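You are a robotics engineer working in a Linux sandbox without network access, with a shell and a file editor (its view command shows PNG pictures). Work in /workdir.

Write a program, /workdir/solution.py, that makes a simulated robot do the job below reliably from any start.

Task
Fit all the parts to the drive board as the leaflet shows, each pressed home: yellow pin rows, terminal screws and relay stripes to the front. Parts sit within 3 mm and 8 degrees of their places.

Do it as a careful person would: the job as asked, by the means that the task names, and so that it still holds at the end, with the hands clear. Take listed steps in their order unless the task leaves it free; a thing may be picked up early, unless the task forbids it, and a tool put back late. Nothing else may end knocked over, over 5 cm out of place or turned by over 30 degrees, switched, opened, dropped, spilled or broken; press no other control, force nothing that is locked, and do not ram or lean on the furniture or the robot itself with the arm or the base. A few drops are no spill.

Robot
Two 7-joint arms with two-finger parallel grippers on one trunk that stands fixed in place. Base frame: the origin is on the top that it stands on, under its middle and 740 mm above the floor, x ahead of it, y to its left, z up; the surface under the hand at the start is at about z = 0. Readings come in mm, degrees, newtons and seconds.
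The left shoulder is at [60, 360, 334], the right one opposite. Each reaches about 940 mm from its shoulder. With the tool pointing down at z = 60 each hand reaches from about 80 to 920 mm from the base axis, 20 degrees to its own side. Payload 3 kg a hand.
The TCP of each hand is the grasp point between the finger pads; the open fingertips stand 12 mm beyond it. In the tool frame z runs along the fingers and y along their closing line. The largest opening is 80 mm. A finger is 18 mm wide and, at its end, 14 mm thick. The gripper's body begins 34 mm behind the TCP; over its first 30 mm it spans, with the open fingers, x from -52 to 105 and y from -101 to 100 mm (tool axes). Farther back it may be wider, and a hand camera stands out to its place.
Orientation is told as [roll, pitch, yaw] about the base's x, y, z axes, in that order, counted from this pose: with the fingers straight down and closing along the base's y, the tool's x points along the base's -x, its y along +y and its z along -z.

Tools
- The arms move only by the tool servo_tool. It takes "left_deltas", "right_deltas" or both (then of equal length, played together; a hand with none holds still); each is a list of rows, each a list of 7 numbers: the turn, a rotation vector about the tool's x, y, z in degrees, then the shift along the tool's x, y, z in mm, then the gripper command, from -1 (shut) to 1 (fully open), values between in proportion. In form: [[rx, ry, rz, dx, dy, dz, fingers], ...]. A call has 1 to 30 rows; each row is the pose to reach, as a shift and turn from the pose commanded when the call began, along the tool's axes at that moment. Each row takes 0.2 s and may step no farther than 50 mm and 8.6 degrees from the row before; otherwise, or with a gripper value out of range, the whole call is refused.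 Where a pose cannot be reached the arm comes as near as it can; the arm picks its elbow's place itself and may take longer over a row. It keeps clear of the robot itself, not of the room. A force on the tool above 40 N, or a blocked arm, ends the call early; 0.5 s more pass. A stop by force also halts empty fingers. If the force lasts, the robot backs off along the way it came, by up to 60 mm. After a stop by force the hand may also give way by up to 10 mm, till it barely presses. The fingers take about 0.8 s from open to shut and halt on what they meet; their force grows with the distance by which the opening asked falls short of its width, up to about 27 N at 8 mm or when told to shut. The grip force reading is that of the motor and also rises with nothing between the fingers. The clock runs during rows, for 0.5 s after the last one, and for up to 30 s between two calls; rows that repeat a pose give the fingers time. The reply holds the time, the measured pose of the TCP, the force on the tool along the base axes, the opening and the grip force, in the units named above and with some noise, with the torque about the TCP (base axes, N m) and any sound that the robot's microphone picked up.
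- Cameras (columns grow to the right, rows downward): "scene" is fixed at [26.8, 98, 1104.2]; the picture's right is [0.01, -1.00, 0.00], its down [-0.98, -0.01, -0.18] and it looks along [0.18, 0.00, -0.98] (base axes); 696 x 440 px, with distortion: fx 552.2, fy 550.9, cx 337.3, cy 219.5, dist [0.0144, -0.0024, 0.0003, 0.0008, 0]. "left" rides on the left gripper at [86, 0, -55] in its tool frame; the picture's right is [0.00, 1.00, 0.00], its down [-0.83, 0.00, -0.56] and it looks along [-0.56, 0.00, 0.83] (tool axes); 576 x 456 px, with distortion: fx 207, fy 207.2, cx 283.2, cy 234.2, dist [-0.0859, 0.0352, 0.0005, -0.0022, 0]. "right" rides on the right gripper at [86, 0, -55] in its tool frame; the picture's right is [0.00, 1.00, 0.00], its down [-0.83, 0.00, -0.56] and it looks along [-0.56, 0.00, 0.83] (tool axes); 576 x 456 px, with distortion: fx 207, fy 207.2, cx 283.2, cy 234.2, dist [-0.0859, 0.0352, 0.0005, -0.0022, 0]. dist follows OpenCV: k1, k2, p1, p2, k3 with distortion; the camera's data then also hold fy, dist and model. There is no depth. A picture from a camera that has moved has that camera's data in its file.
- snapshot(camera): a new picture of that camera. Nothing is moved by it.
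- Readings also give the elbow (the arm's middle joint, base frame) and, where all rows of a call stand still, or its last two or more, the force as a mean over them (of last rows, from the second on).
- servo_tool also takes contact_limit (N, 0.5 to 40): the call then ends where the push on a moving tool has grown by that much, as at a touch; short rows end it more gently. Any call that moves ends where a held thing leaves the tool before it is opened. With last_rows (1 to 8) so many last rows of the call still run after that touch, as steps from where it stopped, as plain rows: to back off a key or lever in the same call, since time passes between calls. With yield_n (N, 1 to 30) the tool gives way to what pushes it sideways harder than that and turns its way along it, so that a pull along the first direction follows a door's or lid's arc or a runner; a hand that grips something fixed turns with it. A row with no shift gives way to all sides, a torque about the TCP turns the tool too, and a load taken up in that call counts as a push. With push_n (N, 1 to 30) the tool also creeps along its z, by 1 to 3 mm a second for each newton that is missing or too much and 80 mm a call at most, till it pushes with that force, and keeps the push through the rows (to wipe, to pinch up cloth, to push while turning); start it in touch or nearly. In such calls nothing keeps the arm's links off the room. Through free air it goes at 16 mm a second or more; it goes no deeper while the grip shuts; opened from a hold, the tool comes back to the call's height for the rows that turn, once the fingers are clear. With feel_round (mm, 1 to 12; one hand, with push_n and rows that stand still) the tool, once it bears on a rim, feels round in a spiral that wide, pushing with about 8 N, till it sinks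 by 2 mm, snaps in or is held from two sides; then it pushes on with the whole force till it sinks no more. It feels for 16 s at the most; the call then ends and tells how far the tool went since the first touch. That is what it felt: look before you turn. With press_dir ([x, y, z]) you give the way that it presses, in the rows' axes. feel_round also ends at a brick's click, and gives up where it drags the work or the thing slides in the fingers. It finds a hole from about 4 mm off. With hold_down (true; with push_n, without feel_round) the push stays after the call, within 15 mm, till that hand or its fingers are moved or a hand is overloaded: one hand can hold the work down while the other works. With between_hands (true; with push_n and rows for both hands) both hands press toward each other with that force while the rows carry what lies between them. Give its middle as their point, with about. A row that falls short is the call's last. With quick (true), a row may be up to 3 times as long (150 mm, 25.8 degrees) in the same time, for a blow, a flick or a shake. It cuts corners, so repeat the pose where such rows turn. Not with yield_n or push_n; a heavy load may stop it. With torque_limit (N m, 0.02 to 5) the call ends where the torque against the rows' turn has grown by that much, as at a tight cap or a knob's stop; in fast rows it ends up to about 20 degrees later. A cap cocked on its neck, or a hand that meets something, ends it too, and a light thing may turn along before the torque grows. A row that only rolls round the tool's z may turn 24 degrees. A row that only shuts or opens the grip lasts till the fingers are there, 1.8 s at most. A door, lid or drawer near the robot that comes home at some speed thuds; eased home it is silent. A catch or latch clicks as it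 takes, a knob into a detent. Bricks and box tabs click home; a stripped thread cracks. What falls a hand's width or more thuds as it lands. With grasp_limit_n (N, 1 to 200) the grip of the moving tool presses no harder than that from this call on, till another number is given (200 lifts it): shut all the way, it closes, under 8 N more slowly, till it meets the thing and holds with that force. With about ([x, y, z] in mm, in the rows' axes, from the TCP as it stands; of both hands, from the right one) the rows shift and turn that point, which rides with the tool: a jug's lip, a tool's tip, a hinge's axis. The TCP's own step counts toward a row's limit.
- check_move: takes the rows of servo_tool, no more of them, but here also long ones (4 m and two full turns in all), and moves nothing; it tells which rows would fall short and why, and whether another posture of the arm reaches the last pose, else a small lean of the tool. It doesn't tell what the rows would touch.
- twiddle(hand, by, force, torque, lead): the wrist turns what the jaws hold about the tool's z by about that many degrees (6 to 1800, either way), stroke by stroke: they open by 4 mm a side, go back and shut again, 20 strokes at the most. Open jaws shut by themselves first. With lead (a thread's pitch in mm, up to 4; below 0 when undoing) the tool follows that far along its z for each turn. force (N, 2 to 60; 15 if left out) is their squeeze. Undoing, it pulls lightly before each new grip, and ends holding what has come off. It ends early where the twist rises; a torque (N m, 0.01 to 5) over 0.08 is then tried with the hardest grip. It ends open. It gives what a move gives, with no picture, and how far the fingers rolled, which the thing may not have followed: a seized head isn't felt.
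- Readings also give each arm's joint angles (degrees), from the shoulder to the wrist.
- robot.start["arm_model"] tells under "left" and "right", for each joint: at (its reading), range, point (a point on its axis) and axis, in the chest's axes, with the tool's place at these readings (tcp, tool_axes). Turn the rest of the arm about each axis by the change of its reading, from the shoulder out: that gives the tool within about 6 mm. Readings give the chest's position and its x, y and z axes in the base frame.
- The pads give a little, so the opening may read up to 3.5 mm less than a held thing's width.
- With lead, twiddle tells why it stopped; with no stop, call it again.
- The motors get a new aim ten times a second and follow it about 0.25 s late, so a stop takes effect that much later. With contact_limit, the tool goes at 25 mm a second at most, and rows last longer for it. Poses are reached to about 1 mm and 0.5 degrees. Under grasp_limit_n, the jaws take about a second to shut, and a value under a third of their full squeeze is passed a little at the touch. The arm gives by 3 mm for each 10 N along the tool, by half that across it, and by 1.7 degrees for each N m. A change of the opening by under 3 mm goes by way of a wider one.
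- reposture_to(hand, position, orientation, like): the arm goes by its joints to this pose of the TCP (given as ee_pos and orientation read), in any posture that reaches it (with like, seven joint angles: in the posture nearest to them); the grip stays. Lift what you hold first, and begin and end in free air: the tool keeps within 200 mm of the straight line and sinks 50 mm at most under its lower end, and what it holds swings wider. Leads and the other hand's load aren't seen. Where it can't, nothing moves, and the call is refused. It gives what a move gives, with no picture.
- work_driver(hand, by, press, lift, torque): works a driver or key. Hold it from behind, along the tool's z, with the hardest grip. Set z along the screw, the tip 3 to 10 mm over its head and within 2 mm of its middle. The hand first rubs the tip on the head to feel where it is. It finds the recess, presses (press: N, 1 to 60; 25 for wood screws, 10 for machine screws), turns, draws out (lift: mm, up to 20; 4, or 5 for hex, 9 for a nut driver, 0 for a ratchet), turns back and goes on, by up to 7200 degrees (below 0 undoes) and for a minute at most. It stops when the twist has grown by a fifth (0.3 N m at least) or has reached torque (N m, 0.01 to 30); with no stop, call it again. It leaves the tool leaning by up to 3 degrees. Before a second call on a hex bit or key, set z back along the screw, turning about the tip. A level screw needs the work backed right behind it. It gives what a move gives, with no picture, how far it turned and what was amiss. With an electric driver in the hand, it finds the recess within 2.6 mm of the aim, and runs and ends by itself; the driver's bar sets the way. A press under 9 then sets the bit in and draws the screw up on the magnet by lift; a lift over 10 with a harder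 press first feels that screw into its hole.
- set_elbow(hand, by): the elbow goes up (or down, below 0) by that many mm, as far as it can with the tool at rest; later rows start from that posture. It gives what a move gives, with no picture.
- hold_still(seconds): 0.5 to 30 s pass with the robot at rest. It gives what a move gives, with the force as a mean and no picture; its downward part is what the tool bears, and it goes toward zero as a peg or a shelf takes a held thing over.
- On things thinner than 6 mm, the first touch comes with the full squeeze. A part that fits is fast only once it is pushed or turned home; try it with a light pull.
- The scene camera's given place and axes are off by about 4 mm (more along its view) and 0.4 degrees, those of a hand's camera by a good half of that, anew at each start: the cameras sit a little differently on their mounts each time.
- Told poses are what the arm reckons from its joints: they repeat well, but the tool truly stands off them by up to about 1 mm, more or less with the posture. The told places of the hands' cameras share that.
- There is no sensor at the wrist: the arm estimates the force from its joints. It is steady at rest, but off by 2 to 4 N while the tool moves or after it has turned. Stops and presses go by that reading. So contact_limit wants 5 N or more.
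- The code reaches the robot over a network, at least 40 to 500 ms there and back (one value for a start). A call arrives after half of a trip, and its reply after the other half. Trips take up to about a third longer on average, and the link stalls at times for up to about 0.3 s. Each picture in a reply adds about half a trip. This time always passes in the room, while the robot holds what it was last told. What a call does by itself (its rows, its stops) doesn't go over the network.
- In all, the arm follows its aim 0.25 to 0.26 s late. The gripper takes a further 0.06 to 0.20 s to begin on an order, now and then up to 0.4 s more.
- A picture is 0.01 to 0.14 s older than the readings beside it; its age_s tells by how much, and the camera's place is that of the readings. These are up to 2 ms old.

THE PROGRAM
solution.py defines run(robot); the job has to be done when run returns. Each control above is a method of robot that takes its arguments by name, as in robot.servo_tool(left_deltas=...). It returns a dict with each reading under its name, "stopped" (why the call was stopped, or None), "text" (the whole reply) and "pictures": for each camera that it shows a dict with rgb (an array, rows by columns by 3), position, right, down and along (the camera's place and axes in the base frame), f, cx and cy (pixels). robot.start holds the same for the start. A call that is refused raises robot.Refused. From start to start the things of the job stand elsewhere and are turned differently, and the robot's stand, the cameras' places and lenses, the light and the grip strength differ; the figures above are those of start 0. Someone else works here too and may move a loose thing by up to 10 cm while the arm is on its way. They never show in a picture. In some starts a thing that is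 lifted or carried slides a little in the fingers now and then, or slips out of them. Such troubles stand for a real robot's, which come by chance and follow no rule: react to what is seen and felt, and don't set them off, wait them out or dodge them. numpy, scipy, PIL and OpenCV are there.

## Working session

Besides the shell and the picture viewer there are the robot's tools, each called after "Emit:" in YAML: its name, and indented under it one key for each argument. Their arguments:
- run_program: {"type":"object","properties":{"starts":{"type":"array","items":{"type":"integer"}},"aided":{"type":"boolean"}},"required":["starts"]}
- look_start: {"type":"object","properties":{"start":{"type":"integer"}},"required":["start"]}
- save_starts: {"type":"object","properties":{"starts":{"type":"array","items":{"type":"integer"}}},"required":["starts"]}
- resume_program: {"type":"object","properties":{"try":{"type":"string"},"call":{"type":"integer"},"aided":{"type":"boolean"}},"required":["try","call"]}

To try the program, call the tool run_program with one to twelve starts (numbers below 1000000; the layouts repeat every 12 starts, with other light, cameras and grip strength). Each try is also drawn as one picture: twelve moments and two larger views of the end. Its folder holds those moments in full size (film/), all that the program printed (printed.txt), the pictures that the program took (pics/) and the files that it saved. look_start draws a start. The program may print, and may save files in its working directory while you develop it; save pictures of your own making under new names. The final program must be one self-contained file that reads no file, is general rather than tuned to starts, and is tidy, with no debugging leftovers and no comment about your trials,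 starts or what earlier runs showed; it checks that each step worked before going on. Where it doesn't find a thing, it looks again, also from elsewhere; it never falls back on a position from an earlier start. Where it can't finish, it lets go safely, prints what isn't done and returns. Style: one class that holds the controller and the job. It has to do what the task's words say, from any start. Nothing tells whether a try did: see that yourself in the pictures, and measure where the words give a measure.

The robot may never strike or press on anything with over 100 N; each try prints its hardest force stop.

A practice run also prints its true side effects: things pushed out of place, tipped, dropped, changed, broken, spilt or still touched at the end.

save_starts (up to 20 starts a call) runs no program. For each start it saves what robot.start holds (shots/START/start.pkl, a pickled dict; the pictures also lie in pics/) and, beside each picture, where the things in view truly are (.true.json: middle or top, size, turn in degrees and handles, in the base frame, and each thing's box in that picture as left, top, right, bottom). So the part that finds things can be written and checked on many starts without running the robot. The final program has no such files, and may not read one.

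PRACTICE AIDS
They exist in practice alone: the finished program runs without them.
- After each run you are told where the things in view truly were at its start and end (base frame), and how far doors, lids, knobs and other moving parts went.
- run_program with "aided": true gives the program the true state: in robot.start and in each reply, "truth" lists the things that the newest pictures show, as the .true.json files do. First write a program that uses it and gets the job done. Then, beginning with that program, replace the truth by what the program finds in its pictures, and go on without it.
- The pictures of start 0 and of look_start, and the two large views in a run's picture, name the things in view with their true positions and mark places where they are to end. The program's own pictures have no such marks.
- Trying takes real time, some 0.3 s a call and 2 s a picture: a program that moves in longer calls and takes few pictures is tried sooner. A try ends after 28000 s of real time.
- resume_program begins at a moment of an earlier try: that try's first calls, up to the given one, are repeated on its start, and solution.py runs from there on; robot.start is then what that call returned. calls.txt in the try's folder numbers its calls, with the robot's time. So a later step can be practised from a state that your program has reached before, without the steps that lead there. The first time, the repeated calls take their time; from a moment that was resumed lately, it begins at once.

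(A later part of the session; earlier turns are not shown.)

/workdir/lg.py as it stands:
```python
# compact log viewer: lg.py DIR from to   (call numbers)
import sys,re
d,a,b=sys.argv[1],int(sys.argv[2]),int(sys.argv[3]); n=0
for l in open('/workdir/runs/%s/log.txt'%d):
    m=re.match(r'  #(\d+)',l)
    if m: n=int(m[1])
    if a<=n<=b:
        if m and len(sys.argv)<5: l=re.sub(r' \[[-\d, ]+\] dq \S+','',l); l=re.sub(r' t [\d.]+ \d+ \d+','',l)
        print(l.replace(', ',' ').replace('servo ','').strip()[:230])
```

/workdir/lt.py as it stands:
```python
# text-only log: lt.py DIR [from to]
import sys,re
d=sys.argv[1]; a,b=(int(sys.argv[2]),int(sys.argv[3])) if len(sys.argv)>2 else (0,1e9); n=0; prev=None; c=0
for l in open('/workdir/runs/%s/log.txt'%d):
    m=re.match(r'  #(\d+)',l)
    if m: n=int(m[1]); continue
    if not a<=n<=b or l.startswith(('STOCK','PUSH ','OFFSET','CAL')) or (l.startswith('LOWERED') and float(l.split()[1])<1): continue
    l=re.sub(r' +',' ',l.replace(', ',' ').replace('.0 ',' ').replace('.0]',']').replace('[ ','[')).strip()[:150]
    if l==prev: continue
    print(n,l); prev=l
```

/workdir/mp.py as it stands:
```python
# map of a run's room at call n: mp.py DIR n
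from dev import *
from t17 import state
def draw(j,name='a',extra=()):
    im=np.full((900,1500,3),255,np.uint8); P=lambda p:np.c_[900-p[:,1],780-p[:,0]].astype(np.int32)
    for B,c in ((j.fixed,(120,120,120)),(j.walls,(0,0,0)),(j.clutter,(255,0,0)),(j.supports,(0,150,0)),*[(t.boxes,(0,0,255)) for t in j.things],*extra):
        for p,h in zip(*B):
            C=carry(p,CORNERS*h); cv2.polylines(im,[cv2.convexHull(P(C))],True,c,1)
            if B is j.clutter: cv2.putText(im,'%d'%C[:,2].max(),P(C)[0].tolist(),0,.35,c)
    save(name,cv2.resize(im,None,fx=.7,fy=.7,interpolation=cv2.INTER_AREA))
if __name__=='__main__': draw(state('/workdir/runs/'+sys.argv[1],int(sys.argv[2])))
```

```bash
cd /workdir && python lg.py 021_start125 212 275 | cut -c1-220
```

```text
#212 repos l 0 [418.1 68.1 550.5] [-9.1 -9.9 -41.4] F [-0.3 0.4 0.2] w 0.0 25.0
#213 repos l 0 [588.7 227.4 509.3] [-54.2 -31.1 6.6] F [1.9 0.5 -1.6] w 0.0 25.3
#214 repos l 0 [550.5 493.0 232.3] [-47.8 -12.0 59.6] F [2.2 0.7 -0.3] w 0.0 24.9
#215 repos l 0 [166.9 531.8 72.9] [12.5 0.7 90.5] F [3.4 -1.2 -1.1] w 0.0 25.1
#216 l 2 [151.6 523.0 37.5] [12.5 0.7 90.6] F [3.8 -0.3 -0.3] w 0.0 24.6
#218 l 2 [151.8 523.6 97.9] [12.6 0.5 90.5] F [2.5 -0.7 -0.8] w 0.0 25.1
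#219 repos l 0 [195.1 546.2 103.8] [8.5 -5.8 73.6] F [3.7 -1.2 0.6] w 0.0 25.0
#220 repos l 0 [392.3 539.9 149.5] [-40.1 0.5 80.6] F [3.2 -0.1 -2.1] w 0.0 25.1
#221 repos l 0 [409.9 482.1 172.4] [-26.6 -21.7 44.3] F [1.9 -0.9 0.5] w 0.0 25.6
#222 repos l 0 [413.5 426.9 180.1] [0.0 -28.7 -1.6] F [0.6 0.7 -0.1] w 0.0 24.9
#223 repos l 0 [331.3 513.6 117.1] [12.4 -11.8 -2.4] F [1.1 -1.0 1.5] w 0.0 24.9
#224 repos l 0 [257.6 509.2 70.0] [4.8 -0.3 0.4] F [1.8 0.8 0.1] w 0.0 25.0
#225 repos l 0 [257.5 491.7 92.2] [-6.0 -5.7 2.2] F [0.7 1.1 0.5] w 0.0 25.1 stopped (left hand): the arm was blocked (forearm on something outside); the commanded pose is now the measured one {'the left forearm leant on
SETBACK the left arm stopped: stopped (left hand): the arm was blocked (forearm on something outside); the commanded pose is now the measured one
#226 repos l 0 [332.2 438.4 101.2] [-1.5 -4.4 25.1] F [1.9 -0.3 0.2] w 0.0 24.9
#227 l 6 [187.2 520.9 46.4] [-1.8 -4.5 25.0] F [2.1 -1.4 -0.1] w 0.0 24.9
#229 l 6 [332.2 438.2 102.3] [-1.7 -4.4 25.1] F [1.8 -0.6 -0.3] w 0.0 25.5
#230 repos l 0 [333.5 497.2 88.1] [1.3 -8.3 50.0] F [1.7 -0.2 -0.1] w 0.0 25.1
#231 repos l 0 [343.3 558.3 96.3] [-1.8 -15.4 75.3] F [4.6 -0.4 -0.4] w 0.0 24.6
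#232 repos l 0 [183.5 536.6 72.1] [17.3 -13.1 89.0] F [3.7 -0.5 -0.8] w 0.0 25.2
#233 l 2 [184.3 536.7 32.0] [17.6 -13.4 89.2] F [3.1 -0.3 -0.1] w 0.0 24.9
FIT purple gyro module e1.5 c1.4 r0.72 a0 rest [131.5 468.3   5.6] [76.5  0. ] TRUE [132.0 468.0 5.0] 77.0 0
NUDGE purple gyro module [131.5 468.3   5.6] left [ 60.6 -35.    0. ] c26.6 o48 t-19
#235 l 3 [184.7 536.7 92.5] [17.8 -13.2 88.8] F [2.7 -0.5 -1.1] w 48.2 0.1
#236 repos l 0 [292.8 500.7 103.5] [-3.6 -4.2 -172.3] F [4.4 -0.4 -1.1] w 48.2 0.1
#237 repos l 0 [134.2 495.4 84.9] [-7.6 -16.8 -137.8] F [5.1 -2.1 -1.4] w 48.2 0.0
#238 l 2 [100.7 513.3 53.9] [-7.8 -17.3 -137.6] F [4.6 -0.9 -1.5] w 48.2 0.1
#239 l 11 [100.9 514.0 24.3] [-8.0 -17.2 -137.7] F [0.8 0.5 0.1] w 48.2 0.1
#240 l 1 [100.9 514.0 24.3] [-8.0 -17.2 -137.7] F [0.7 0.5 0.0] w 48.2 0.1
LOWERED 0.7
#241 l 18 [162.1 478.7 23.5] [-8.0 -17.2 -137.8] F [-0.8 -0.6 -0.6] w 48.2 0.0
#242 l 1 [160.7 480.5 23.5] [-8.0 -17.2 -137.7] F [-0.2 -0.1 -1.0] w 48.2 0.0
#243 l 4 [159.7 479.3 53.3] [-8.0 -17.1 -137.8] F [-0.9 0.0 1.0] w 48.2 0.1
#244 l 2 [159.8 480.3 93.9] [-8.0 -17.1 -137.8] F [-0.5 0.0 -0.6] w 0.0 22.5
#245 repos l 0 [234.4 512.2 105.2] [-8.4 -12.9 166.1] F [-0.4 -0.2 0.2] w 0.0 22.5
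#246 repos l 0 [346.4 481.9 147.6] [-13.9 -12.9 110.4] F [-0.1 -0.6 0.4] w 0.0 22.6
#247 repos l 0 [240.3 470.9 97.5] [20.0 -13.6 50.3] F [-1.0 -0.2 1.7] w 0.0 22.8
#248 l 2 [239.9 471.7 48.1] [20.0 -13.4 50.3] F [-2.8 -0.4 0.6] w 0.0 22.3
#250 l 2 [240.2 471.6 88.6] [20.0 -13.5 50.1] F [-2.8 -1.0 0.6] w 0.0 22.2
#251 repos l 0 [417.9 493.8 164.0] [-26.5 -11.1 79.4] F [-1.3 -0.9 1.1] w 0.0 22.6
#252 repos l 0 [451.9 518.1 91.2] [-14.1 10.5 102.4] F [-0.2 1.1 -0.5] w 0.0 22.5
#253 repos l 0 [462.9 508.0 277.2] [-5.6 -4.3 136.1] F [-1.7 -1.3 -1.0] w 0.0 22.6
#254 repos l 0 [156.3 483.9 92.9] [10.8 -37.6 171.9] F [-0.1 -0.7 1.4] w 0.0 22.6
#255 l 1 [156.2 484.1 73.4] [10.8 -37.8 171.8] F [-1.6 -1.6 2.3] w 0.0 22.8
#257 l 3 [130.2 486.1 65.2] [23.9 -36.8 176.6] F [-1.1 -1.2 0.5] w 0.0 22.8
FIT purple gyro module e0.0 c0.0 r0.00 a19  [175.4 439.6 -11.8] [48.5 75.8] TRUE [148.0 447.0 5.0] 40.0 0
SETBACK the purple gyro module is not where it was seen
#259 l 3 [170.0 463.3 103.5] [23.6 -36.8 176.7] F [-1.8 -0.5 0.1] w 0.0 22.4
#260 repos l 0 [307.8 436.4 171.5] [10.6 -18.3 118.3] F [-1.2 -0.3 -0.3] w 0.0 22.5
#261 repos l 0 [238.3 392.9 133.9] [51.8 4.8 77.3] F [-2.7 0.1 1.8] w 0.0 22.5
#262 repos l 0 [243.2 356.6 152.2] [48.9 46.7 36.6] F [-5.3 -0.2 0.9] w 0.0 22.3
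#263 repos l 0 [254.1 394.1 113.7] [19.0 50.4 12.8] F [-4.3 -0.7 1.7] w 0.0 23.2
#264 repos l 0 [278.9 433.0 97.8] [-2.7 38.0 -6.1] F [-5.0 0.4 2.0] w 0.0 22.5
#265 repos l 0 [303.8 495.0 108.8] [-5.1 20.8 -13.1] F [-3.9 -0.2 0.3] w 0.0 22.4
#267 repos l 0 [499.2 487.2 361.1] [3.7 11.4 -1.3] F [-3.9 0.2 0.8] w 0.0 22.4
#268 repos l 0 [478.5 359.7 663.2] [0.1 -0.3 0.1] F [-3.9 0.5 1.0] w 0.0 22.3
#269 r 28 [312.3 270.8 159.5] [12.8 22.1 -21.4] F [2.6 4.5 -3.9] w 0.0 23.1
#270 r 3 [294.6 338.8 106.1] [13.5 24.6 -23.5] F [1.8 5.4 -3.7] w 0.0 22.5
#271 r 1 [296.5 338.8 104.0] [14.3 25.0 -23.7] F [2.3 5.4 -4.2] w 0.0 22.3
SETBACK no camera can get a view
SETBACK no camera can get a view
SETBACK no camera can get a view
SETBACK no camera can get a view
STOCK purple gyro module [147.8 446.3   5.3] 4.1
STOCK red driver module [443.3 417.1  11.6] 3.0
STOCK red driver module [448.9 518.6  10.8] 2.8
#273 repos r 0 [269.6 435.3 93.0] [13.7 24.6 -23.7] F [2.8 4.3 -2.8] w 0.0 23.0
#274 r 2 [258.3 415.9 48.0] [13.8 24.7 -23.7] F [1.4 4.2 -2.9] w 0.0 22.8
```

```bash
cd /workdir && python lt.py 021_start124 590 1120 | cut -c1-200
```

```text
593 AGAIN held d [0.1 -0.2 0.1] r [0. -0.1 -0. ] e1.1 c1.5 [277.6 393.6 64.3] [-90.1 0.2] TRUE [278 393 65] -90 0
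603 PUSHED 9.2 snap
605 SETBACK the left arm finds no way to its parking place
623 FIT red driver module e1.6 c1 r0.22 a0 rest [278.1 393.8 34.6] [-89.9 0. ] TRUE [278 394 35] -90 0
623 FILLED red driver module
623 FILL yellow blade fuse 90 -46
638 FIT yellow blade fuse e1.8 c1.8 r0.00 a0 rest [405.7 313.5 2.1] [46.2 86.3] TRUE [406 314 2] -134 87
638 NUDGE yellow blade fuse [405.7 313.5 2.1] right [-20. -34.6 0. ] c16.6 o72 t-11
659 FIT yellow blade fuse e2.4 c1.6 r0.00 a0 rest [401.8 285.1 2. ] [58.8 86.3] TRUE [402 285 2] -122 87
668 FIT orange terminal plug e2.6 c1.6 r0.76 a0 rest [414.7 258.1 9.7] [43.9 0. ] TRUE [415 259 10] 45 0
668 PLAN right x c24.6 w3.3 width 18.5 G [-0. -13. 15.7] [26 2.2 s17]>[26 0.6 s24] @[577 87 2] t86
674 AGAIN d [0.3 -0.3 0.2] r [-0.4 -0. 0.8] e2.1 c1.7 [402.2 285.2 2. ] [58. 86.3] TRUE [402 285 2] -122 87
683 AGAIN held d [0.6 0.4 0.7] r [-0.1 1.1 0.1] e2.9 c1.6 [569.6 87.5 31.5] [82.6 87.2] TRUE [570 88 31] -98 87
704 FIT yellow blade fuse e2.2 c1.9 r0.00 a0 rest [568.1 88.1 2. ] [81.5 86.3] TRUE [569 88 2] -98 87
704 PLAN right x c13.3 w4 width 18.5 G [-0. -12.8 20.6] [51 4.1 s66]>[-35 1.4 s15] SOCKET
706 AGAIN d [0. 0.2 0. ] r [0.3 0. -0.3] e2.4 c1.9 [568.1 87.9 2. ] [82. 86.3] TRUE [569 88 2] -98 87
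716 AGAIN held d [-0.8 -0.1 -1. ] r [-0. -1.1 0. ] e3.3 c1 [222.9 300.2 63.8] [90. 1.1] TRUE [222 300 64] -90 1
727 PUSHED 7.3 snap
744 FIT yellow blade fuse e2.3 c1.4 r0.00 a0 rest [223.2 300.6 33.1] [90.1 0. ] TRUE [224 300 33] -90 1
744 FILLED yellow blade fuse
744 FILL blue blade fuse 90 -14
760 FIT blue blade fuse e2.6 c1.1 r0.00 a0 rest [35.4 98.3 2. ] [-44.8 86.3] TRUE [36 98 2] -45 87
760 PLAN right x c23.5 w3 width 18.5 G [0. 11.7 7.3] [-9 1.8 s96]>[-9 0.4 s12] @[233 87 16] t86
763 AGAIN d [0.3 -0. -0. ] r [0.5 -0. 3. ] e2.5 c1.3 [35.6 98.5 2. ] [-47.9 86.3] TRUE [36 98 2] -45 87
768 AGAIN held d [-0.1 -0.2 -0.2] r [0. 2.4 -0. ] e3.8 c0.9 [223.8 88.4 47. ] [-96.3 88.6] TRUE [224 88 47] -96 87
781 FIT blue blade fuse e2.1 c1.7 r0.00 a0 rest [223.8 88.5 17. ] [-96.3 86.3] TRUE [224 88 17] -96 87
781 PLAN left x c13 w3.4 width 18.5 G [0. 12. 16.1] [56 3 s114]>[-30 1.1 s83] SOCKET
789 AGAIN d [0.2 0.2 0.3] r [-0.5 0. 0.3] e1.8 c1 [224.2 88.2 17. ] [-96.8 86.3] TRUE [224 88 17] -96 87
799 AGAIN held d [-0.1 -0.1 -0.1] r [0.1 0.6 -0. ] e3.1 c0.8 [254.6 300.8 62.9] [-90.1 0.4] TRUE [255 301 63] -89 2
810 PUSHED 8.2 snap
827 FIT blue blade fuse e1.8 c1.6 r0.00 a0 rest [255.3 300.6 33.2] [-91.3 0. ] TRUE [256 300 33] -90 1
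827 FILLED blue blade fuse
827 FILL red blade fuse 90 18
836 FIT red blade fuse e1.7 c1.6 r0.00 a0 rest [159.6 161.2 2.1] [7.8 86.3] TRUE [160 161 2] 9 87
836 NUDGE red blade fuse [159.6 161.2 2.1] right [-10.4 38.6 0. ] c18.3 o16 t-16
848 FIT red blade fuse e2.1 c1.5 r0.00 a0 rest [157.7 191.9 2.4] [-0.7 86.3] TRUE [158 192 2] -1 87
848 NUDGE red blade fuse [157.7 191.9 2.4] right [-20. -34.6 0. ] c12 o43 t-17
866 FIT red blade fuse e1.8 c1.7 r0.00 a0 rest [150. 168. 2.3] [-3.1 86.3] TRUE [151 168 2] -2 87
866 NUDGE red blade fuse [150. 168. 2.3] right [-20. -34.6 0. ] c9.8 o43 t20
885 FIT red blade fuse e1.8 c1.8 r0.00 a0 rest [146.9 143.2 2.1] [-171.3 86.3] TRUE [148 143 2] 9 87
885 NUDGE red blade fuse [146.9 143.2 2.1] right [-28.3 -28.3 0. ] c12.7 o67 t10
907 FIT red blade fuse e2.1 c1.8 r0.00 a0 rest [141.8 125.9 2.2] [16. 86.3] TRUE [143 126 2] 16 87
907 NUDGE red blade fuse [141.8 125.9 2.2] right [-38.6 10.4 0. ] c11.1 o44 t16
924 FIT red blade fuse e2.6 c1.7 r0.00 a0 rest [109.5 133.5 2. ] [178.3 86.3] TRUE [110 133 2] -2 87
924 NUDGE red blade fuse [109.5 133.5 2. ] right [-34.6 -20. 0. ] c8.8 o19 t16
943 FIT red blade fuse e2.8 c1.4 r0.00 a0 rest [82.1 116.4 2.2] [-6.3 86.3] TRUE [83 116 2] -7 87
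943 NUDGE red blade fuse [82.1 116.4 2.2] right [38.6 10.4 0. ] c9.1 o10 t-10
960 FIT red blade fuse e2.6 c1.7 r0.00 a0 rest [112.3 130. 2.1] [16.2 86.3] TRUE [113 130 2] 16 87
960 NUDGE red blade fuse [112.3 130. 2.1] right [-38.6 -10.4 0. ] c7.7 o25 t-5
978 FIT red blade fuse e2.7 c1.6 r0.00 a0 rest [76.2 124.8 2. ] [-169.1 86.3] TRUE [77 124 2] 10 87
978 NUDGE red blade fuse [76.2 124.8 2. ] right [38.6 10.4 0. ] c8.8 o51 t2
995 FIT red blade fuse e2.5 c1.5 r0.00 a0 rest [111.3 133.2 2. ] [-170. 86.3] TRUE [112 133 2] 9 87
995 NUDGE red blade fuse [111.3 133.2 2. ] right [-38.6 -10.4 0. ] c8.2 o14 t3
1004 UNFILLED red blade fuse
1004 FILL red blade fuse 90 18
1009 FIT red blade fuse e2.9 c1.5 r0.00 a0 rest [80.3 125.3 2.2] [-163.9 86.3] TRUE [81 125 2] 15 87
1009 PLAN left x c30.7 w2.1 width 18.5 G [-0. -11. 11.3] [-1 0.2 s108]>[-1 0.2 s56] @[257 641 16] t86
1022 AGAIN d [0.6 -0. -0. ] r [0. 0. 0.5] e2.8 c1.6 [80.5 124.8 2.2] [-164.4 86.3] TRUE [81 125 2] 15 87
1035 AGAIN held d [-0. -0.1 -0. ] r [-0. -1.2 0. ] e2.5 c0.7 [247.5 640.2 46.6] [95.4 87.2] TRUE [247 640 47] -85 87
1050 FIT red blade fuse e1.3 c1.8 r0.00 a0 rest [247.4 640.6 16.3] [94.7 86.3] TRUE [247 641 16] -85 87
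1050 NUDGE red blade fuse [247.4 640.6 16.3] left [38.6 10.4 0. ] c8.4 o78 t10
1069 FIT red blade fuse e1.5 c1.8 r0.00 a0 rest [279.4 648.8 16.1] [103.2 86.3] TRUE [279 649 16] -77 87
1069 NUDGE red blade fuse [279.4 648.8 16.1] left [38.6 10.4 0. ] c8 o40 t-1
1084 FIT red blade fuse e1.4 c1.9 r0.00 a0 rest [310.5 659.4 16.3] [-72.1 86.3] TRUE [310 660 16] -71 87
1084 PLAN left x c25.4 w2.1 width 18.5 G [0. 11. 11.3] [-1 0.3 s16]>[-1 0.2 s56] @[257 642 16] t86
1086 AGAIN d [0.3 -0.1 -0. ] r [-0. 0. -0.4] e1 c1.8 [310.2 659.2 16.3] [-71.7 86.3] TRUE [310 660 16] -71 87
1091 AGAIN held d [0.2 0.1 0.3] r [-0. -1.8 0. ] e2.2 c1.1 [248. 640.4 45.8] [-77.5 88.2] TRUE [248 641 46] -77 87
1113 FIT red blade fuse e1.5 c1.8 r0.00 a0 rest [248.5 640.1 16.1] [-76.8 86.3] TRUE [248 641 16] -77 87
1113 NUDGE red blade fuse [248.5 640.1 16.1] left [40. 0. 0.] c8.4 o56 t-6
```

```bash
cd /workdir && cat src/j_plan.py src/k_handle.py
```

```text
    # ------------------------------------------------------------ planning

    def strain_of(self, arm, poses):
        """The least strain with which an arm can come from free air and pass through some poses.

        It is raised where the arm has had a setback.
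        """
        joints, strains = self.postures_for(arm, poses)
        least = strains.min(initial=np.inf)
        if 100 < least < np.inf:
            ways = self.ways_out(arm, poses[0], joints, winding=1)
            if not any(len(self.postures_for(arm, [*way[::-1], *poses[1:]])[1]) for way in ways):
                return np.inf
        return least + 150 * sum(np.less(difference(poses[0], pose), (15, 4)).all() for pose in arm.mishaps)

    def arm_cost(self, site, arm, index):
        key = arm.name, site.grasps.way[index]
        if key not in site.strains:
            site.strains[key] = self.strain_of(arm, approach(site, index))
        return max(site.strains[key] - 35, 0) / 35

    def transfer(self, start, goals, limit):
        """The best arm and grasp to take a part from a site to one of some others; None if it costs over the limit."""
        grasps, best = start.grasps, None
        for goal in goals:
            base = grasps.weakness + np.float32(np.dot(difference(start.pose, goal.pose), (1 / 150, 1 / 400)))
            left = np.flatnonzero(base + start.costs + goal.costs < limit)
            while len(left):
                costs = base[left] + start.costs[left] + goal.costs[left]
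                left = left[np.argsort(costs)][:(costs < limit).sum()]
                if not len(left):
                    break
                unchecked = [site for site in (start, goal) if not site.openings[left[0]]]
                if unchecked:
                    check_room(unchecked[0], left[unchecked[0].openings[left] == 0][:250])
                    continue
                for arm in self.arms_for(start.pose[:3, 3]):
                    cost = costs.min() + .3 * (arm is not self.arm)
                    for site in (start, goal):
                        cost += self.arm_cost(site, arm, left[0]) if cost < limit else 0
                    if cost < limit:
                        best, limit = Record(arm=arm, start=start, goal=goal, index=left[0], cost=cost), cost - .2
                left = left[grasps.way[left] != grasps.way[left[0]]]
        return best

    def bare_spots(self, thing, near):
        """Some roomy spots on the table and on the pads, not far from a point."""
        others = [other.boxes for other in self.things if other is not thing]
        spots, obstacles = [], joined(taller(self.obstacles(thing), PAD_HEIGHT + 1), *others)
        for level in self.bare:
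            room = sphere_gaps(level * (1, 1, 0) + 15 * Z, 0, obstacles).min(-1)
            worth = np.where(room > 40, np.minimum(room, 120) - .15 * np.linalg.norm(level - near, axis=1), -np.inf)
            for _ in range(3):
                if worth.max(initial=-np.inf) > -np.inf:
                    spots.append(level[worth.argmax()])
                    worth[np.linalg.norm(level - spots[-1], axis=1) < (40 if spots[-1][2] else 80)] = -np.inf
        return spots

    def stops(self, thing, near, count):
        """So many places for each way to set a part down: its pose when it is let go and when it has come to rest."""
        model, spots, stops = thing.model, self.bare_spots(thing, near), []
        as_it_lies = thing.pose[2, :3], max(model.rests, key=lambda up: up @ thing.pose[2, :3])
        for landing in landings_of(model.name) + [as_it_lies] * bool(np.dot(*as_it_lies) < .99):
            poses = [leaning(landing[1], Z) @ leaning(up, landing[1]) @ shift(-model.middle) for up in landing]
            poses = [shift(0, 0, -carry(pose, model.corners)[..., 2].min()) @ pose for pose in poses]
            yaws = self.random.uniform(0, 360) + 137.5 * np.arange(count)  # the golden angle spreads them evenly
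            stops += [shift(spots[k * len(spots) // count]) @ turn(Z, yaw) @ poses for k, yaw in enumerate(yaws) if spots]
        return stops

    def plan(self, thing, socket, places=27, skews=(0,)):
        """The next move of a part: into its socket, or else to a stop on its way there. None if there is none."""
        model, obstacles, home = thing.model, self.obstacles(thing), self.home(socket)
        homes = [site_of(model, home @ twin, obstacles, in_socket=True) for twin in model.twins]
        stops, toll = self.stops(thing, home[:3, 3], places), 2 + min(thing.moves, 4)
        site = functools.lru_cache(200)(lambda stop, at_rest: site_of(model, stops[stop][at_rest], obstacles))

        def least_cost(pose):
            return toll + (1.5 if pose[2, 2] > .7 else 6 if pose[2, 2] > -.7 else 15)

        def best_move(start, count, turned, limit):
            """The first move of a good way with up to so many stops; at the first one it is turned, or not."""
            best = None if start.skew else self.transfer(start, homes, min(limit, 16))
            for stop, (_, pose) in enumerate(stops if count else ()):
                limit = min(limit, .85 * best.cost) if best else limit
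                suits = {True: pose[2, 2] > start.pose[2, 2] + .4, False: pose[2, :3] @ start.pose[2, :3] > .75}
                if suits.get(turned, any(suits.values())) and limit > least_cost(pose) + 1:
                    move = self.transfer(start, [site(stop, 0)], min(limit - least_cost(pose), 20))
                    if move and move.cost + onward(stop, count - 1) < limit:
                        best, move.cost = move, move.cost + onward(stop, count - 1)
            return best

        @functools.cache
        def onward(stop, count):
            move = best_move(site(stop, 1), count, True, 50)
            return toll + difference(*stops[stop])[1] / 20 + (move.cost if move else np.inf)

        starts = [site_of(model, thing.pose, obstacles, skew=skew) for skew in skews]
        starts = [start for start in starts if self.transfer(start, [start], 40)]
        moves = (best_move(start, count, False if start.skew else None, 60) for count in (1, 2, 3) for start in starts)
        return next(filter(None, moves), None)

    def pushes_for(self, thing, length, limit):
        """Shifts of a length along the ground after which taking a part up costs less than a limit, the best first."""
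        obstacles, found = self.obstacles(thing), []
        for angle in range(0, 360, 15):
            push = length * turn(Z, angle)[:3, 0]
            track = np.array([shift(share * push) @ thing.pose for share in np.linspace(0, 1, length // 5)])
            gaps = tool_gap(shift(0, 0, 2) @ track, thing.model.blocks, obstacles)
            levels = ground_under(track[:, :3, :3] @ thing.model.middle + track[:, :3, 3], obstacles)
            if gaps.min() > min(gaps[0], 0) - .5 and np.ptp(levels) < 8:
                site = site_of(thing.model, track[-1], obstacles)
                move = self.transfer(site, [site], limit)
                found += [(move.cost + max(gaps[-1], 2) / 4, push)] if move else []
        return sorted(found, key=lambda option: option[0])

    def plan_shove(self, thing, limit):
        """A stroke of one fingertip that pushes a part to where it can be taken up. None if there is none."""
        angles = self.random.uniform((-180, -55, -30), (180, 38, 30), (2000, 3))
        tools = tools_at(thing.middle + 12 * Z, angles)
        reachable = (row for row, tool in zip(angles, tools) if any(self.effort(arm, tool) < np.inf for arm in self.arms))
        angles, strokes = list(itertools.islice(reachable, 200)) or angles, []
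        for length in (40, 70, 120):
            for onward, push in (self.pushes_for(thing, length, limit) * 5)[:10]:
                for cost, tool, opening in strokes_for(thing, push, self.obstacles(thing), angles, self.random)[:40]:
                    way = [shift(0, 0, HOVER) @ tool, tool, shift(push) @ tool, shift(push + HOVER * Z) @ tool]
                    strains = [(arm, self.strain_of(arm, way)) for arm in self.arms]
                    strokes += [Record(arm=arm, way=way, opening=opening, push=push, cost=onward + cost + strain / 25)
                                for arm, strain in strains if strain < np.inf]
                if len(strokes) > 40:
                    break
            if strokes:
                break
        return min(strokes, key=lambda stroke: stroke.cost, default=None)

    def home(self, socket):
        return self.board @ shift(socket.x, socket.y, socket.height - socket.depth)

    # ------------------------------------------------------------ handling

    def force(self):
        return np.array(self.reading[self.arm.name + '_force'], float)

    def lower(self, goal):
        """Brings the tool gently to a pose, or till it just touches something; tells how far short it is."""
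        back = unit(self.arm.aim[:3, 3] - goal[:3, 3])
        self.slide(*[shift(back * left) @ goal for left in (8, 5.5, 3.5, 2, 1, 0)], step=5, rest=1, contact_limit=9)
        given = (self.tool() - self.arm.aim)[:3, 3] @ back
        if given > .2:
            self.slide(shift(back * (given + .3)) @ self.arm.aim)
        return (self.tool() - goal)[:3, 3] @ back

    def snapped(self):
        return self.last_sound.endswith('snap')

    def push(self, depth):
        """Pushes down by small steps till a part snaps home, the tool has sunk by a depth, or it is stuck.

        A part that has snapped is pressed right down. Then the tool eases off; tells how low it came.
        """
        idle, load, heights = self.force(), np.zeros(3), 2 * [self.tool()[2, 3]]
        give = GIVE * (1 + self.arm.aim[2, 2] ** 2)
        while not self.snapped() and heights[0] - heights[-1] < depth and len(heights) < 25:
            step = shift(*GIVE * load[:2] / 2, -give * np.clip(13 - load[2], 5, 10))
            stopped = self.slide(step @ self.arm.aim, step=.8, rest=2, contact_limit=20)
            load = self.force() - idle
            heights.append(self.tool()[2, 3])
            if stopped or load[2] > (18 if heights[-3] - heights[-1] < .8 else 26):
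                break
        if self.snapped():
            self.slide(shift(0, 0, -give * max(19 - load[2], 4)) @ self.arm.aim, step=.3, rest=2, contact_limit=20)
            load = self.force() - idle
        lowest = self.tool()
        self.slide(shift(0, 0, give * max(load[2] - 1, 0)) @ self.arm.aim, step=2)
        return lowest

    def grip(self, opening):
        self.arm.opening = float(opening)
        self.slide()

    def seen_again(self, view, model, pose, doubt, axes=np.eye(4)):
        """The fit of a part that one view shows near a pose, close to the fingers."""
        middle, fingers = carry(pose, model.middle), placed(self.tool(), finger_boxes(round(self.width() + .5)))
        view = Record(**{**vars(view), 'clear': np.ones_like(view.clear)})
        patches = [patch_of(view, middle, model.radius + 8, joined(self.ground(middle), fingers))]
        return judged(model, aligned(model, pose, patches, COARSE + FINE, doubt, axes), patches)

    def shove(self, thing, stroke):
        hover, start, end, _ = stroke.way
        self.use(stroke.arm)
        self.arm.opening = float(stroke.opening)
        self.go(*stroke.way)
        if self.lower(start) < 2.5:
            self.slide(end, step=4, contact_limit=12)
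            self.slide(shift(-2 * unit(stroke.push)) @ self.arm.aim)
        gone = (self.tool() - start)[:3, 3] @ unit(stroke.push)
        self.slide(shift(0, 0, HOVER) @ self.arm.aim, step=8)
        if gone < 3:
            raise Setback(f'the finger did not get to the {thing.model.name}')
        self.note(thing, shift((gone - 3) * unit(stroke.push)) @ thing.pose)

    def way_off_board(self, thing):
        """The shift that draws a part clear of the board's edge, if it hangs on it or lies under it."""
        corners = carry(inverse(self.board) @ thing.pose, thing.model.corners).reshape(-1, 3)
        middle = carry(inverse(self.board), thing.middle)[:2]
        axis = (np.abs(middle) - BOARD_HALF).argmax()
        overlap = (BOARD_HALF - np.abs(corners[corners[:, 2] < -3, :2])).min(1).max(initial=-np.inf)
        return self.board[:3, axis] * np.sign(middle[axis]) * (overlap + 11 if overlap > -1 else 0)

    def pick(self, thing, move):
        model, grasps = thing.model, move.start.grasps
        hover, tool = approach(move.start, move.index)
        self.use(move.arm)
        self.arm.opening = float(move.start.openings[move.index])
        self.go(hover, tool)
        fit = self.seen_again(self.snapshot(), model, thing.pose, (.01, .01, 5, 2, 2, .01))
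        if difference(fit.pose, thing.pose)[0] > 3 or fit.edges + max(fit.colour, 0) < .5:
            raise Setback(f'the {model.name} has moved')
        if self.lower(shift(0, 0, -1. * (grasps.weakness[move.index] > WEAK)) @ tool) < 2.5:
            self.grip(0)
            if -3.5 < self.width() - grasps.width[move.index] < 1.5 and self.width() > 1.5:
                off = inverse(tool) @ self.tool()
                gripped = tool @ nudge(np.r_[rotation_vector(off), off[:3, 3]] * (0, 1, 0, 1, 0, 1))
                self.arm.held = Record(thing=thing, model=model, move=move, pose=inverse(gripped) @ move.start.pose)
                thing.boxes, self.last_sound = NO_BOXES, ''
                aside = self.way_off_board(thing)
                if aside.any():
                    hover = shift(aside) @ hover
                    self.slide(shift(aside) @ self.arm.aim, step=1)
            else:
                self.grip(move.start.openings[move.index])
        self.slide(hover, step=6)
        if not self.arm.held:
            raise Setback(f'the fingers missed the {model.name}')

    def check_hold(self, view):
        """Sees how the held part sits in the fingers; tells how far it has slid and turned."""
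        held, tool = self.arm.held, self.tool()
        if self.width() < 1.5:
            raise Setback(f'the {held.model.name} has left the fingers')
        sight = unit((carry(held.pose, held.model.middle) - CAMERA[:3, 3]) * (1, 0, 1))
        fit = self.seen_again(view, held.model, tool @ held.pose, (.3, 3, .3, 3, .3, .1), tool @ leaning(Z, sight))
        before, held.pose = held.pose, inverse(tool) @ fit.pose
        return difference(*[pose @ shift(held.model.middle) for pose in (before, held.pose)])

    def board_offset(self, view):
        """How far the board's print is off its place in a view."""
        normal, pull = np.eye(3) / 4, np.zeros(3)
        for spot, ray in find_labels(view, self.board, 3):
            ray = unit(view.pose[:3, :3] @ ray)
            across = np.eye(3) - np.outer(ray, ray)
            miss = across @ (view.pose[:3, 3] - carry(self.board, spot))
            normal, pull = normal + across / (1 + miss @ miss), pull + miss / (1 + miss @ miss)
        return np.linalg.solve(normal, pull)

    def let_go(self, site):
        held, self.arm.held = self.arm.held, None
        self.note(held.thing, site.pose if self.snapped() else self.tool() @ held.pose)
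        self.grip(site.openings[held.move.index])
        held.thing.snapped = self.snapped()
        hover, tool = approach(site, held.move.index)
        self.slide(hover @ inverse(tool) @ self.arm.aim, step=8)

    def set_down(self, site):
        held = self.arm.held
        hover, tool = approach(site, held.move.index)
        self.go(hover, tool)
        self.check_hold(self.snapshot())
        sunk = site.corners[:, 2].min() - carry(tool @ held.pose, held.model.corners)[..., 2].min()
        self.lower(shift(0, 0, sunk + .1) @ tool)
        self.let_go(site)

    def insert(self, site, socket):
        """Feels the held part into its socket."""
        held = self.arm.held
        self.go(*approach(site, held.move.index))
        view = self.snapshot()
        self.check_hold(view)
        home = shift(self.board_offset(view)) @ site.pose
        across = unit(self.arm.aim[:3, 1] * (1, 1, 0))
        for offset in SEARCH:
            over = shift(offset[0] * np.cross(across, Z) + offset[1] * across + (socket.depth + 1.5) * Z)
            over = over @ home @ inverse(held.pose)
            self.slide(shift(0, 0, 2) @ over, step=6, contact_limit=12)
            self.arm.aim = self.tool()
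            self.slide(over, rest=3)
            lowest = self.push(socket.depth + 4)
            if not self.snapped():
                self.check_hold(self.snapshot())
            if self.snapped() or (lowest @ held.pose - home)[2, 3] < socket.depth - 2.2:
                return self.let_go(site)
            self.slide(shift(0, 0, 4) @ self.arm.aim, step=2)
        raise Setback(f'the {held.model.name} does not go into its socket')

    def press(self, thing, socket):
        """Presses a part home with the shut fingertips, and feels how high it stands."""
        model, home = thing.model, self.home(socket)
        top = model.high[(np.maximum(model.low, -model.high)[:, :2] < 6).all(1), 2].max()
        tools = np.array([home @ shift(0, 0, top + FINGER_END) @ turn(Z, yaw) @ DOWN for yaw in range(0, 360, 30)])
        gaps = tool_gap(tools, hand_boxes(0), self.obstacles(thing), 3)
        _, _, arm, tool = min((self.effort(arm, tool) + 60 * (arm is not self.arm) - 40 * gap, number, arm, tool)
                              for number, (arm, (tool, gap)) in enumerate(itertools.product(self.arms, zip(tools, gaps))))
        self.use(arm)
        arm.opening, self.last_sound = 0., ''
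        self.go(shift(0, 0, HOVER) @ tool, tool)
        self.lower(shift(0, 0, max((thing.pose - home)[2, 3], 0) + 2) @ tool)
        proud = (self.push(socket.depth + 5) - tool)[2, 3]
        thing.snapped = self.snapped() or proud < (1.2 if thing.snapped else .5)
        self.note(thing, home if thing.snapped else thing.pose)
        self.slide(shift(0, 0, HOVER) @ tool, step=10)
        if not thing.snapped:
            raise Setback(f'the {model.name} does not go home')

    # ------------------------------------------------------------ the job

    def sits_in(self, thing, socket, height=None):
        """Whether a part stands the right way round in a socket, no higher over its home than a height."""
        home = self.home(socket)
        x, y, z = carry(inverse(home), thing.middle) - thing.model.middle
        return (np.hypot(x, y) < (2.8 if thing.snapped else 1.3) and z < (height or socket.depth - 1)
                and turned_by(thing.model, thing.pose, home) < 10)

    def move_on(self, thing, socket):
        """Carries a part to its socket or to a stop on its way; one that offers no good hold is pushed free first."""
        move, stroke = self.plan(thing, socket) or self.plan(thing, socket, places=100), None
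        if not move or (not thing.moves and (thing.setbacks > 1 or move.start.grasps.weakness[move.index] > WEAK)):
            stroke = self.plan_shove(thing, 9 if move else 45)
        if stroke:
            return self.shove(thing, stroke)
        move = move or self.plan(thing, socket, skews=(15, -15, 30, -30, 45, -45))
        if not move:
            raise Setback(f'there is no way to take up the {thing.model.name}')
        self.pick(thing, move)
        return self.insert(move.goal, socket) if move.goal.in_socket else self.set_down(move.goal)

    def advance(self, thing, socket):
        """Takes a part one step toward its home in a socket; tells whether it is seen to be there."""
        if not thing.examined:
            self.examine(thing)
        if thing.snapped and self.sits_in(thing, socket, 2):
            return True
        for other in self.things:
            if not other.examined and np.linalg.norm(other.middle - thing.middle) < 35 + other.model.radius:
                with contextlib.suppress(Setback):
                    self.examine(other)
        if self.sits_in(thing, socket) and thing.presses < 2:
            thing.presses += 1
            self.press(thing, socket)
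        else:
            self.move_on(thing, socket)
            thing.moves, thing.presses = thing.moves + 1, 0
        return False

    def recover(self):
        """After a setback, notes that the held part is gone, or puts it back, or at worst down where the hand is."""
        arm = self.arm
        arm.mishaps.append(arm.goal)
        for attempt in range(4):
            with contextlib.suppress(Setback):
                if arm.held:
                    self.slide(rest=3)
                    if self.width() < 1.5:
                        self.forget(arm.held.thing, arm.aim[:3, 3])
                        arm.held = None
                    elif attempt < 3:
                        self.set_down(arm.held.move.start)
                    else:
                        self.slide(shift(0, 0, -arm.aim[2, 3]) @ arm.aim, step=4, contact_limit=9)
                        self.let_go(arm.held.move.start)

    def fill(self, socket):
        """Fits a part to a socket; tells whether that worked."""
        for _ in range(10):
            thing = None
            try:
                thing = min(self.loose(socket), key=lambda thing: 100 * (thing.setbacks - thing.moves)
                            + np.linalg.norm(thing.middle - self.home(socket)[:3, 3]))
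                if self.advance(thing, socket):
                    self.note(thing, self.home(socket), examined=True)
                    return True
            except Setback:
                if not thing:
                    break
                thing.setbacks, thing.examined = thing.setbacks + 1, False
                self.recover()
                if thing.setbacks % 3 == 0 and not self.sits_in(thing, socket):
                    self.doubt(thing)
        return False

    def insist(self, step):
        """Tries a step up to three times; tells whether it worked."""
        for _ in range(3):
            try:
                step()
                return True
            except Setback as setback:
                print(f'Setback: {setback}.')
        return False

    def work(self):
        """Fills the sockets in the leaflet's order, comes back to those that stayed empty, and clears the hands."""
        empty = SOCKETS
        if self.insist(self.survey):
            empty = [socket for socket in empty if not (self.fill(socket) or self.fill(socket))]
            empty = [socket for socket in empty if not self.fill(socket)]
        self.insist(self.park)
        for socket in empty:
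            print(f'Not done: a {socket.name} is not fitted.')
```

```bash
cd /workdir && python lt.py 021_start124 1113 1700 | cut -c1-200 | grep -v AGAIN | head -90; python mp.py 021_start124 837; cat pl.py
```

```text
1113 FIT red blade fuse e1.5 c1.8 r0.00 a0 rest [248.5 640.1 16.1] [-76.8 86.3] TRUE [248 641 16] -77 87
1113 NUDGE red blade fuse [248.5 640.1 16.1] left [40. 0. 0.] c8.4 o56 t-6
1129 FIT red blade fuse e1.5 c1.8 r0.00 a0 rest [283.2 636.1 16.2] [-94.1 86.3] TRUE [283 636 16] -94 87
1129 NUDGE red blade fuse [283.2 636.1 16.2] left [40. 0. 0.] c8.5 o62 t13
1154 FIT red blade fuse e1.8 c1.9 r0.00 a0 rest [318.8 635.6 15.9] [-90.5 86.3] TRUE [319 636 16] -90 87
1154 NUDGE red blade fuse [318.8 635.6 15.9] left [34.6 20. 0. ] c8.6 o15 t11
1170 FIT red blade fuse e1.4 c1.8 r0.00 a0 rest [343.7 657. 15.8] [118.5 86.3] TRUE [343 658 16] -61 87
1170 PLAN left x c25.9 w2.1 width 18.5 G [-0. -11. 11.3] [-1 0.4 s10]>[-1 0.2 s55] @[257 638 16] t86
1200 FIT red blade fuse e1.9 c1.8 r0.00 a0 rest [248.3 640.1 15.8] [75.8 86.3] TRUE [248 641 16] -103 87
1200 NUDGE red blade fuse [248.3 640.1 15.8] left [38.6 10.4 0. ] c8.6 o79 t-5
1219 FIT red blade fuse e1.6 c1.9 r0.00 a0 rest [279.7 652.8 16.5] [103.7 86.3] TRUE [279 653 16] -76 87
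1219 NUDGE red blade fuse [279.7 652.8 16.5] left [28.3 -28.3 0. ] c7.7 o38 t5
1226 UNFILLED red blade fuse
1226 FILL orange terminal plug 90 54
1226 PLAN right y c3.4 w1.4 width 12.7 G [-5. -0.4 23.8] [-20 0.2 s14]>[-20 0.4 s20] SOCKET
1258 PUSHED 9.5 snap
1268 FIT orange terminal plug e2.1 c1.7 r0.68 a0 rest [322.8 300.2 32.5] [-89.6 0. ] TRUE [324 300 32] -90 1
1268 FILLED orange terminal plug
1268 FILL green terminal plug -84 54
1282 FIT green terminal plug e1.2 c1.6 r0.76 a0 rest [402.8 408.5 9.8] [36.6 0. ] TRUE [403 409 10] 36 0
1282 PLAN left y c9 w1.3 width 12.7 G [-2.2 -0.4 25.1] [40 2.6 s135]>[40 0.9 s25] SOCKET
1282 SETBACK the right arm finds no way to its parking place
1294 FIT green terminal plug e1.6 c1.5 r0.80 a0 rest [402.7 408.5 9.6] [35.8 0. ] TRUE [403 409 10] 36 0
1294 PLAN left y c8.7 w1.4 width 12.7 G [-7.5 -0.4 24.3] [35 1.7 s131]>[35 1.5 s28] SOCKET
1331 PUSHED 10.2 snap
1346 FIT green terminal plug e1.7 c1.5 r0.63 a0 rest [323.1 474. 31.6] [-90.6 0. ] TRUE [324 474 32] -90 0
1346 FILLED green terminal plug
1346 FILL green terminal plug -44 54
1367 FIT green terminal plug e1.3 c1.6 r0.75 a0 rest [479.6 194.9 9.9] [143. 0.] TRUE [479 195 10] 144 0
1367 PLAN left x c5.1 w1.3 width 14.8 G [-0. -0.6 24.5] [-15 0.1 s17]>[-15 0.1 s85] SOCKET
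1396 PUSHED 11 snap
1413 FIT green terminal plug e1.3 c1 r0.54 a0 rest [323.6 433.4 32.7] [-91.6 0. ] TRUE [324 434 33] -90 2
1413 FILLED green terminal plug
1413 FILL green terminal plug -4 54
1423 FIT green terminal plug e1.4 c1.6 r0.73 a0 rest [269.5 -31.1 9.6] [4.1 0. ] TRUE [271 -31 10] 5 0
1423 PLAN right y c5.6 w1.2 width 12.7 G [1.3 -0.4 24.2] [30 0.4 s42]>[30 0.7 s18] SOCKET
1448 PUSHED 10 snap
1460 FIT green terminal plug e1.3 c1.2 r0.53 a0 rest [322.8 394.3 32.2] [-89.6 0. ] TRUE [324 394 32] -90 0
1460 FILLED green terminal plug
1460 FILL black relay 42 52
1475 FIT black relay e1.3 c0.9 r0.80 a1 rest [289.9 220.6 10.9] [-169.4 90. ] TRUE [291 221 12] -169 90
1475 PLAN right x c11 w0.9 width 15.2 G [0. 10.1 30.6] [-15 0.3 s20]>[60 1.9 s30] @[532 137 2] t15
1500 FIT black relay e1.5 c1.2 r0.69 a0 rest [532.3 137.5 17.1] [78.1 0. ] TRUE [533 138 18] 78 0
1500 PLAN right x c3.1 w0.7 width 15.2 G [-0. -0. 26.1] [0 0 s10]>[0 0 s17] SOCKET
1525 PUSHED 11.9 snap
1538 FIT black relay e1.3 c1.5 r0.69 a0 rest [321.6 348. 40.1] [-90.8 0. ] TRUE [322 348 40] -90 1
1538 FILLED black relay
1538 FILL black relay 42 8
1548 FIT black relay e2.1 c0.9 r0.78 a0 rest [311. 119.2 22.1] [93.4 0. ] TRUE [312 119 23] 93 0
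1548 PLAN right x c3 w0.7 width 15.2 G [0. 0.1 29.8] [5 0 s13]>[5 0 s42] SOCKET
1572 PUSHED 11.1 snap
1584 FIT black relay e0.8 c1.4 r0.61 a0 rest [276.8 348.1 40.2] [-90. 0.] TRUE [278 348 40] -90 1
1584 FILLED black relay
1584 FILL red blade fuse 90 18
1603 FIT red blade fuse e1.5 c1.9 r0.00 a0 rest [309.8 632.1 15.9] [-77.3 86.3] TRUE [310 633 16] -77 87
1603 PLAN left x c27.4 w2.8 width 18.5 G [0. 12.2 15.3] [14 0.6 s9]>[14 0.4 s53] @[287 135 16] t86
1627 FIT red blade fuse e1.4 c1.8 r0.00 a0 rest [287.9 144.2 16.9] [169.9 86.3] TRUE [288 144 17] 171 87
1627 PLAN right x c13.3 w3.4 width 18.5 G [0. 10.8 23.1] [61 3.9 s70]>[-25 0.5 s145] SOCKET
1646 PUSHED 7.9 snap
1653 FIT red blade fuse e2 c1.8 r0.00 a0 rest [287.4 300.4 33.1] [-89.3 0. ] TRUE [288 300 33] -90 1
1653 FILLED red blade fuse
# replay a plan event: pl.py DIR n
from t12 import *
from t17 import state
def load(d,n):
    d='/workdir/runs/'+d; E=loadall(d+'/events.pk'); e=[e for e in E if e.kind=='plan' and e.n<=n][-1]; j=state(d,e.n,[e]); j.bare=e.bare; j.arm=j.arms[HANDS.index(e.arm)]
    t=min(j.things,key=lambda t:np.linalg.norm(t.middle-e.thing.middle)); return j,t,e.socket
if __name__=='__main__':
  for n in sys.argv[2:]:
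    j,t,s=load(sys.argv[1],int(n)); t0=time.time(); S=site_of(t.model,t.pose,j.obstacles(t)); m=j.transfer(S,[S],50); print(n,t.middle,t.moves,t.setbacks,'here',m and desc(m)); j.random=np.random.default_rng(int(n)); m=j.plan(t,s) or print("  again") or j.plan(t,s,100); print('  plan',m and desc(m),time.time()-t0, np.round(j.bare_spots(t,j.home(s)[:3,3])).tolist())
```

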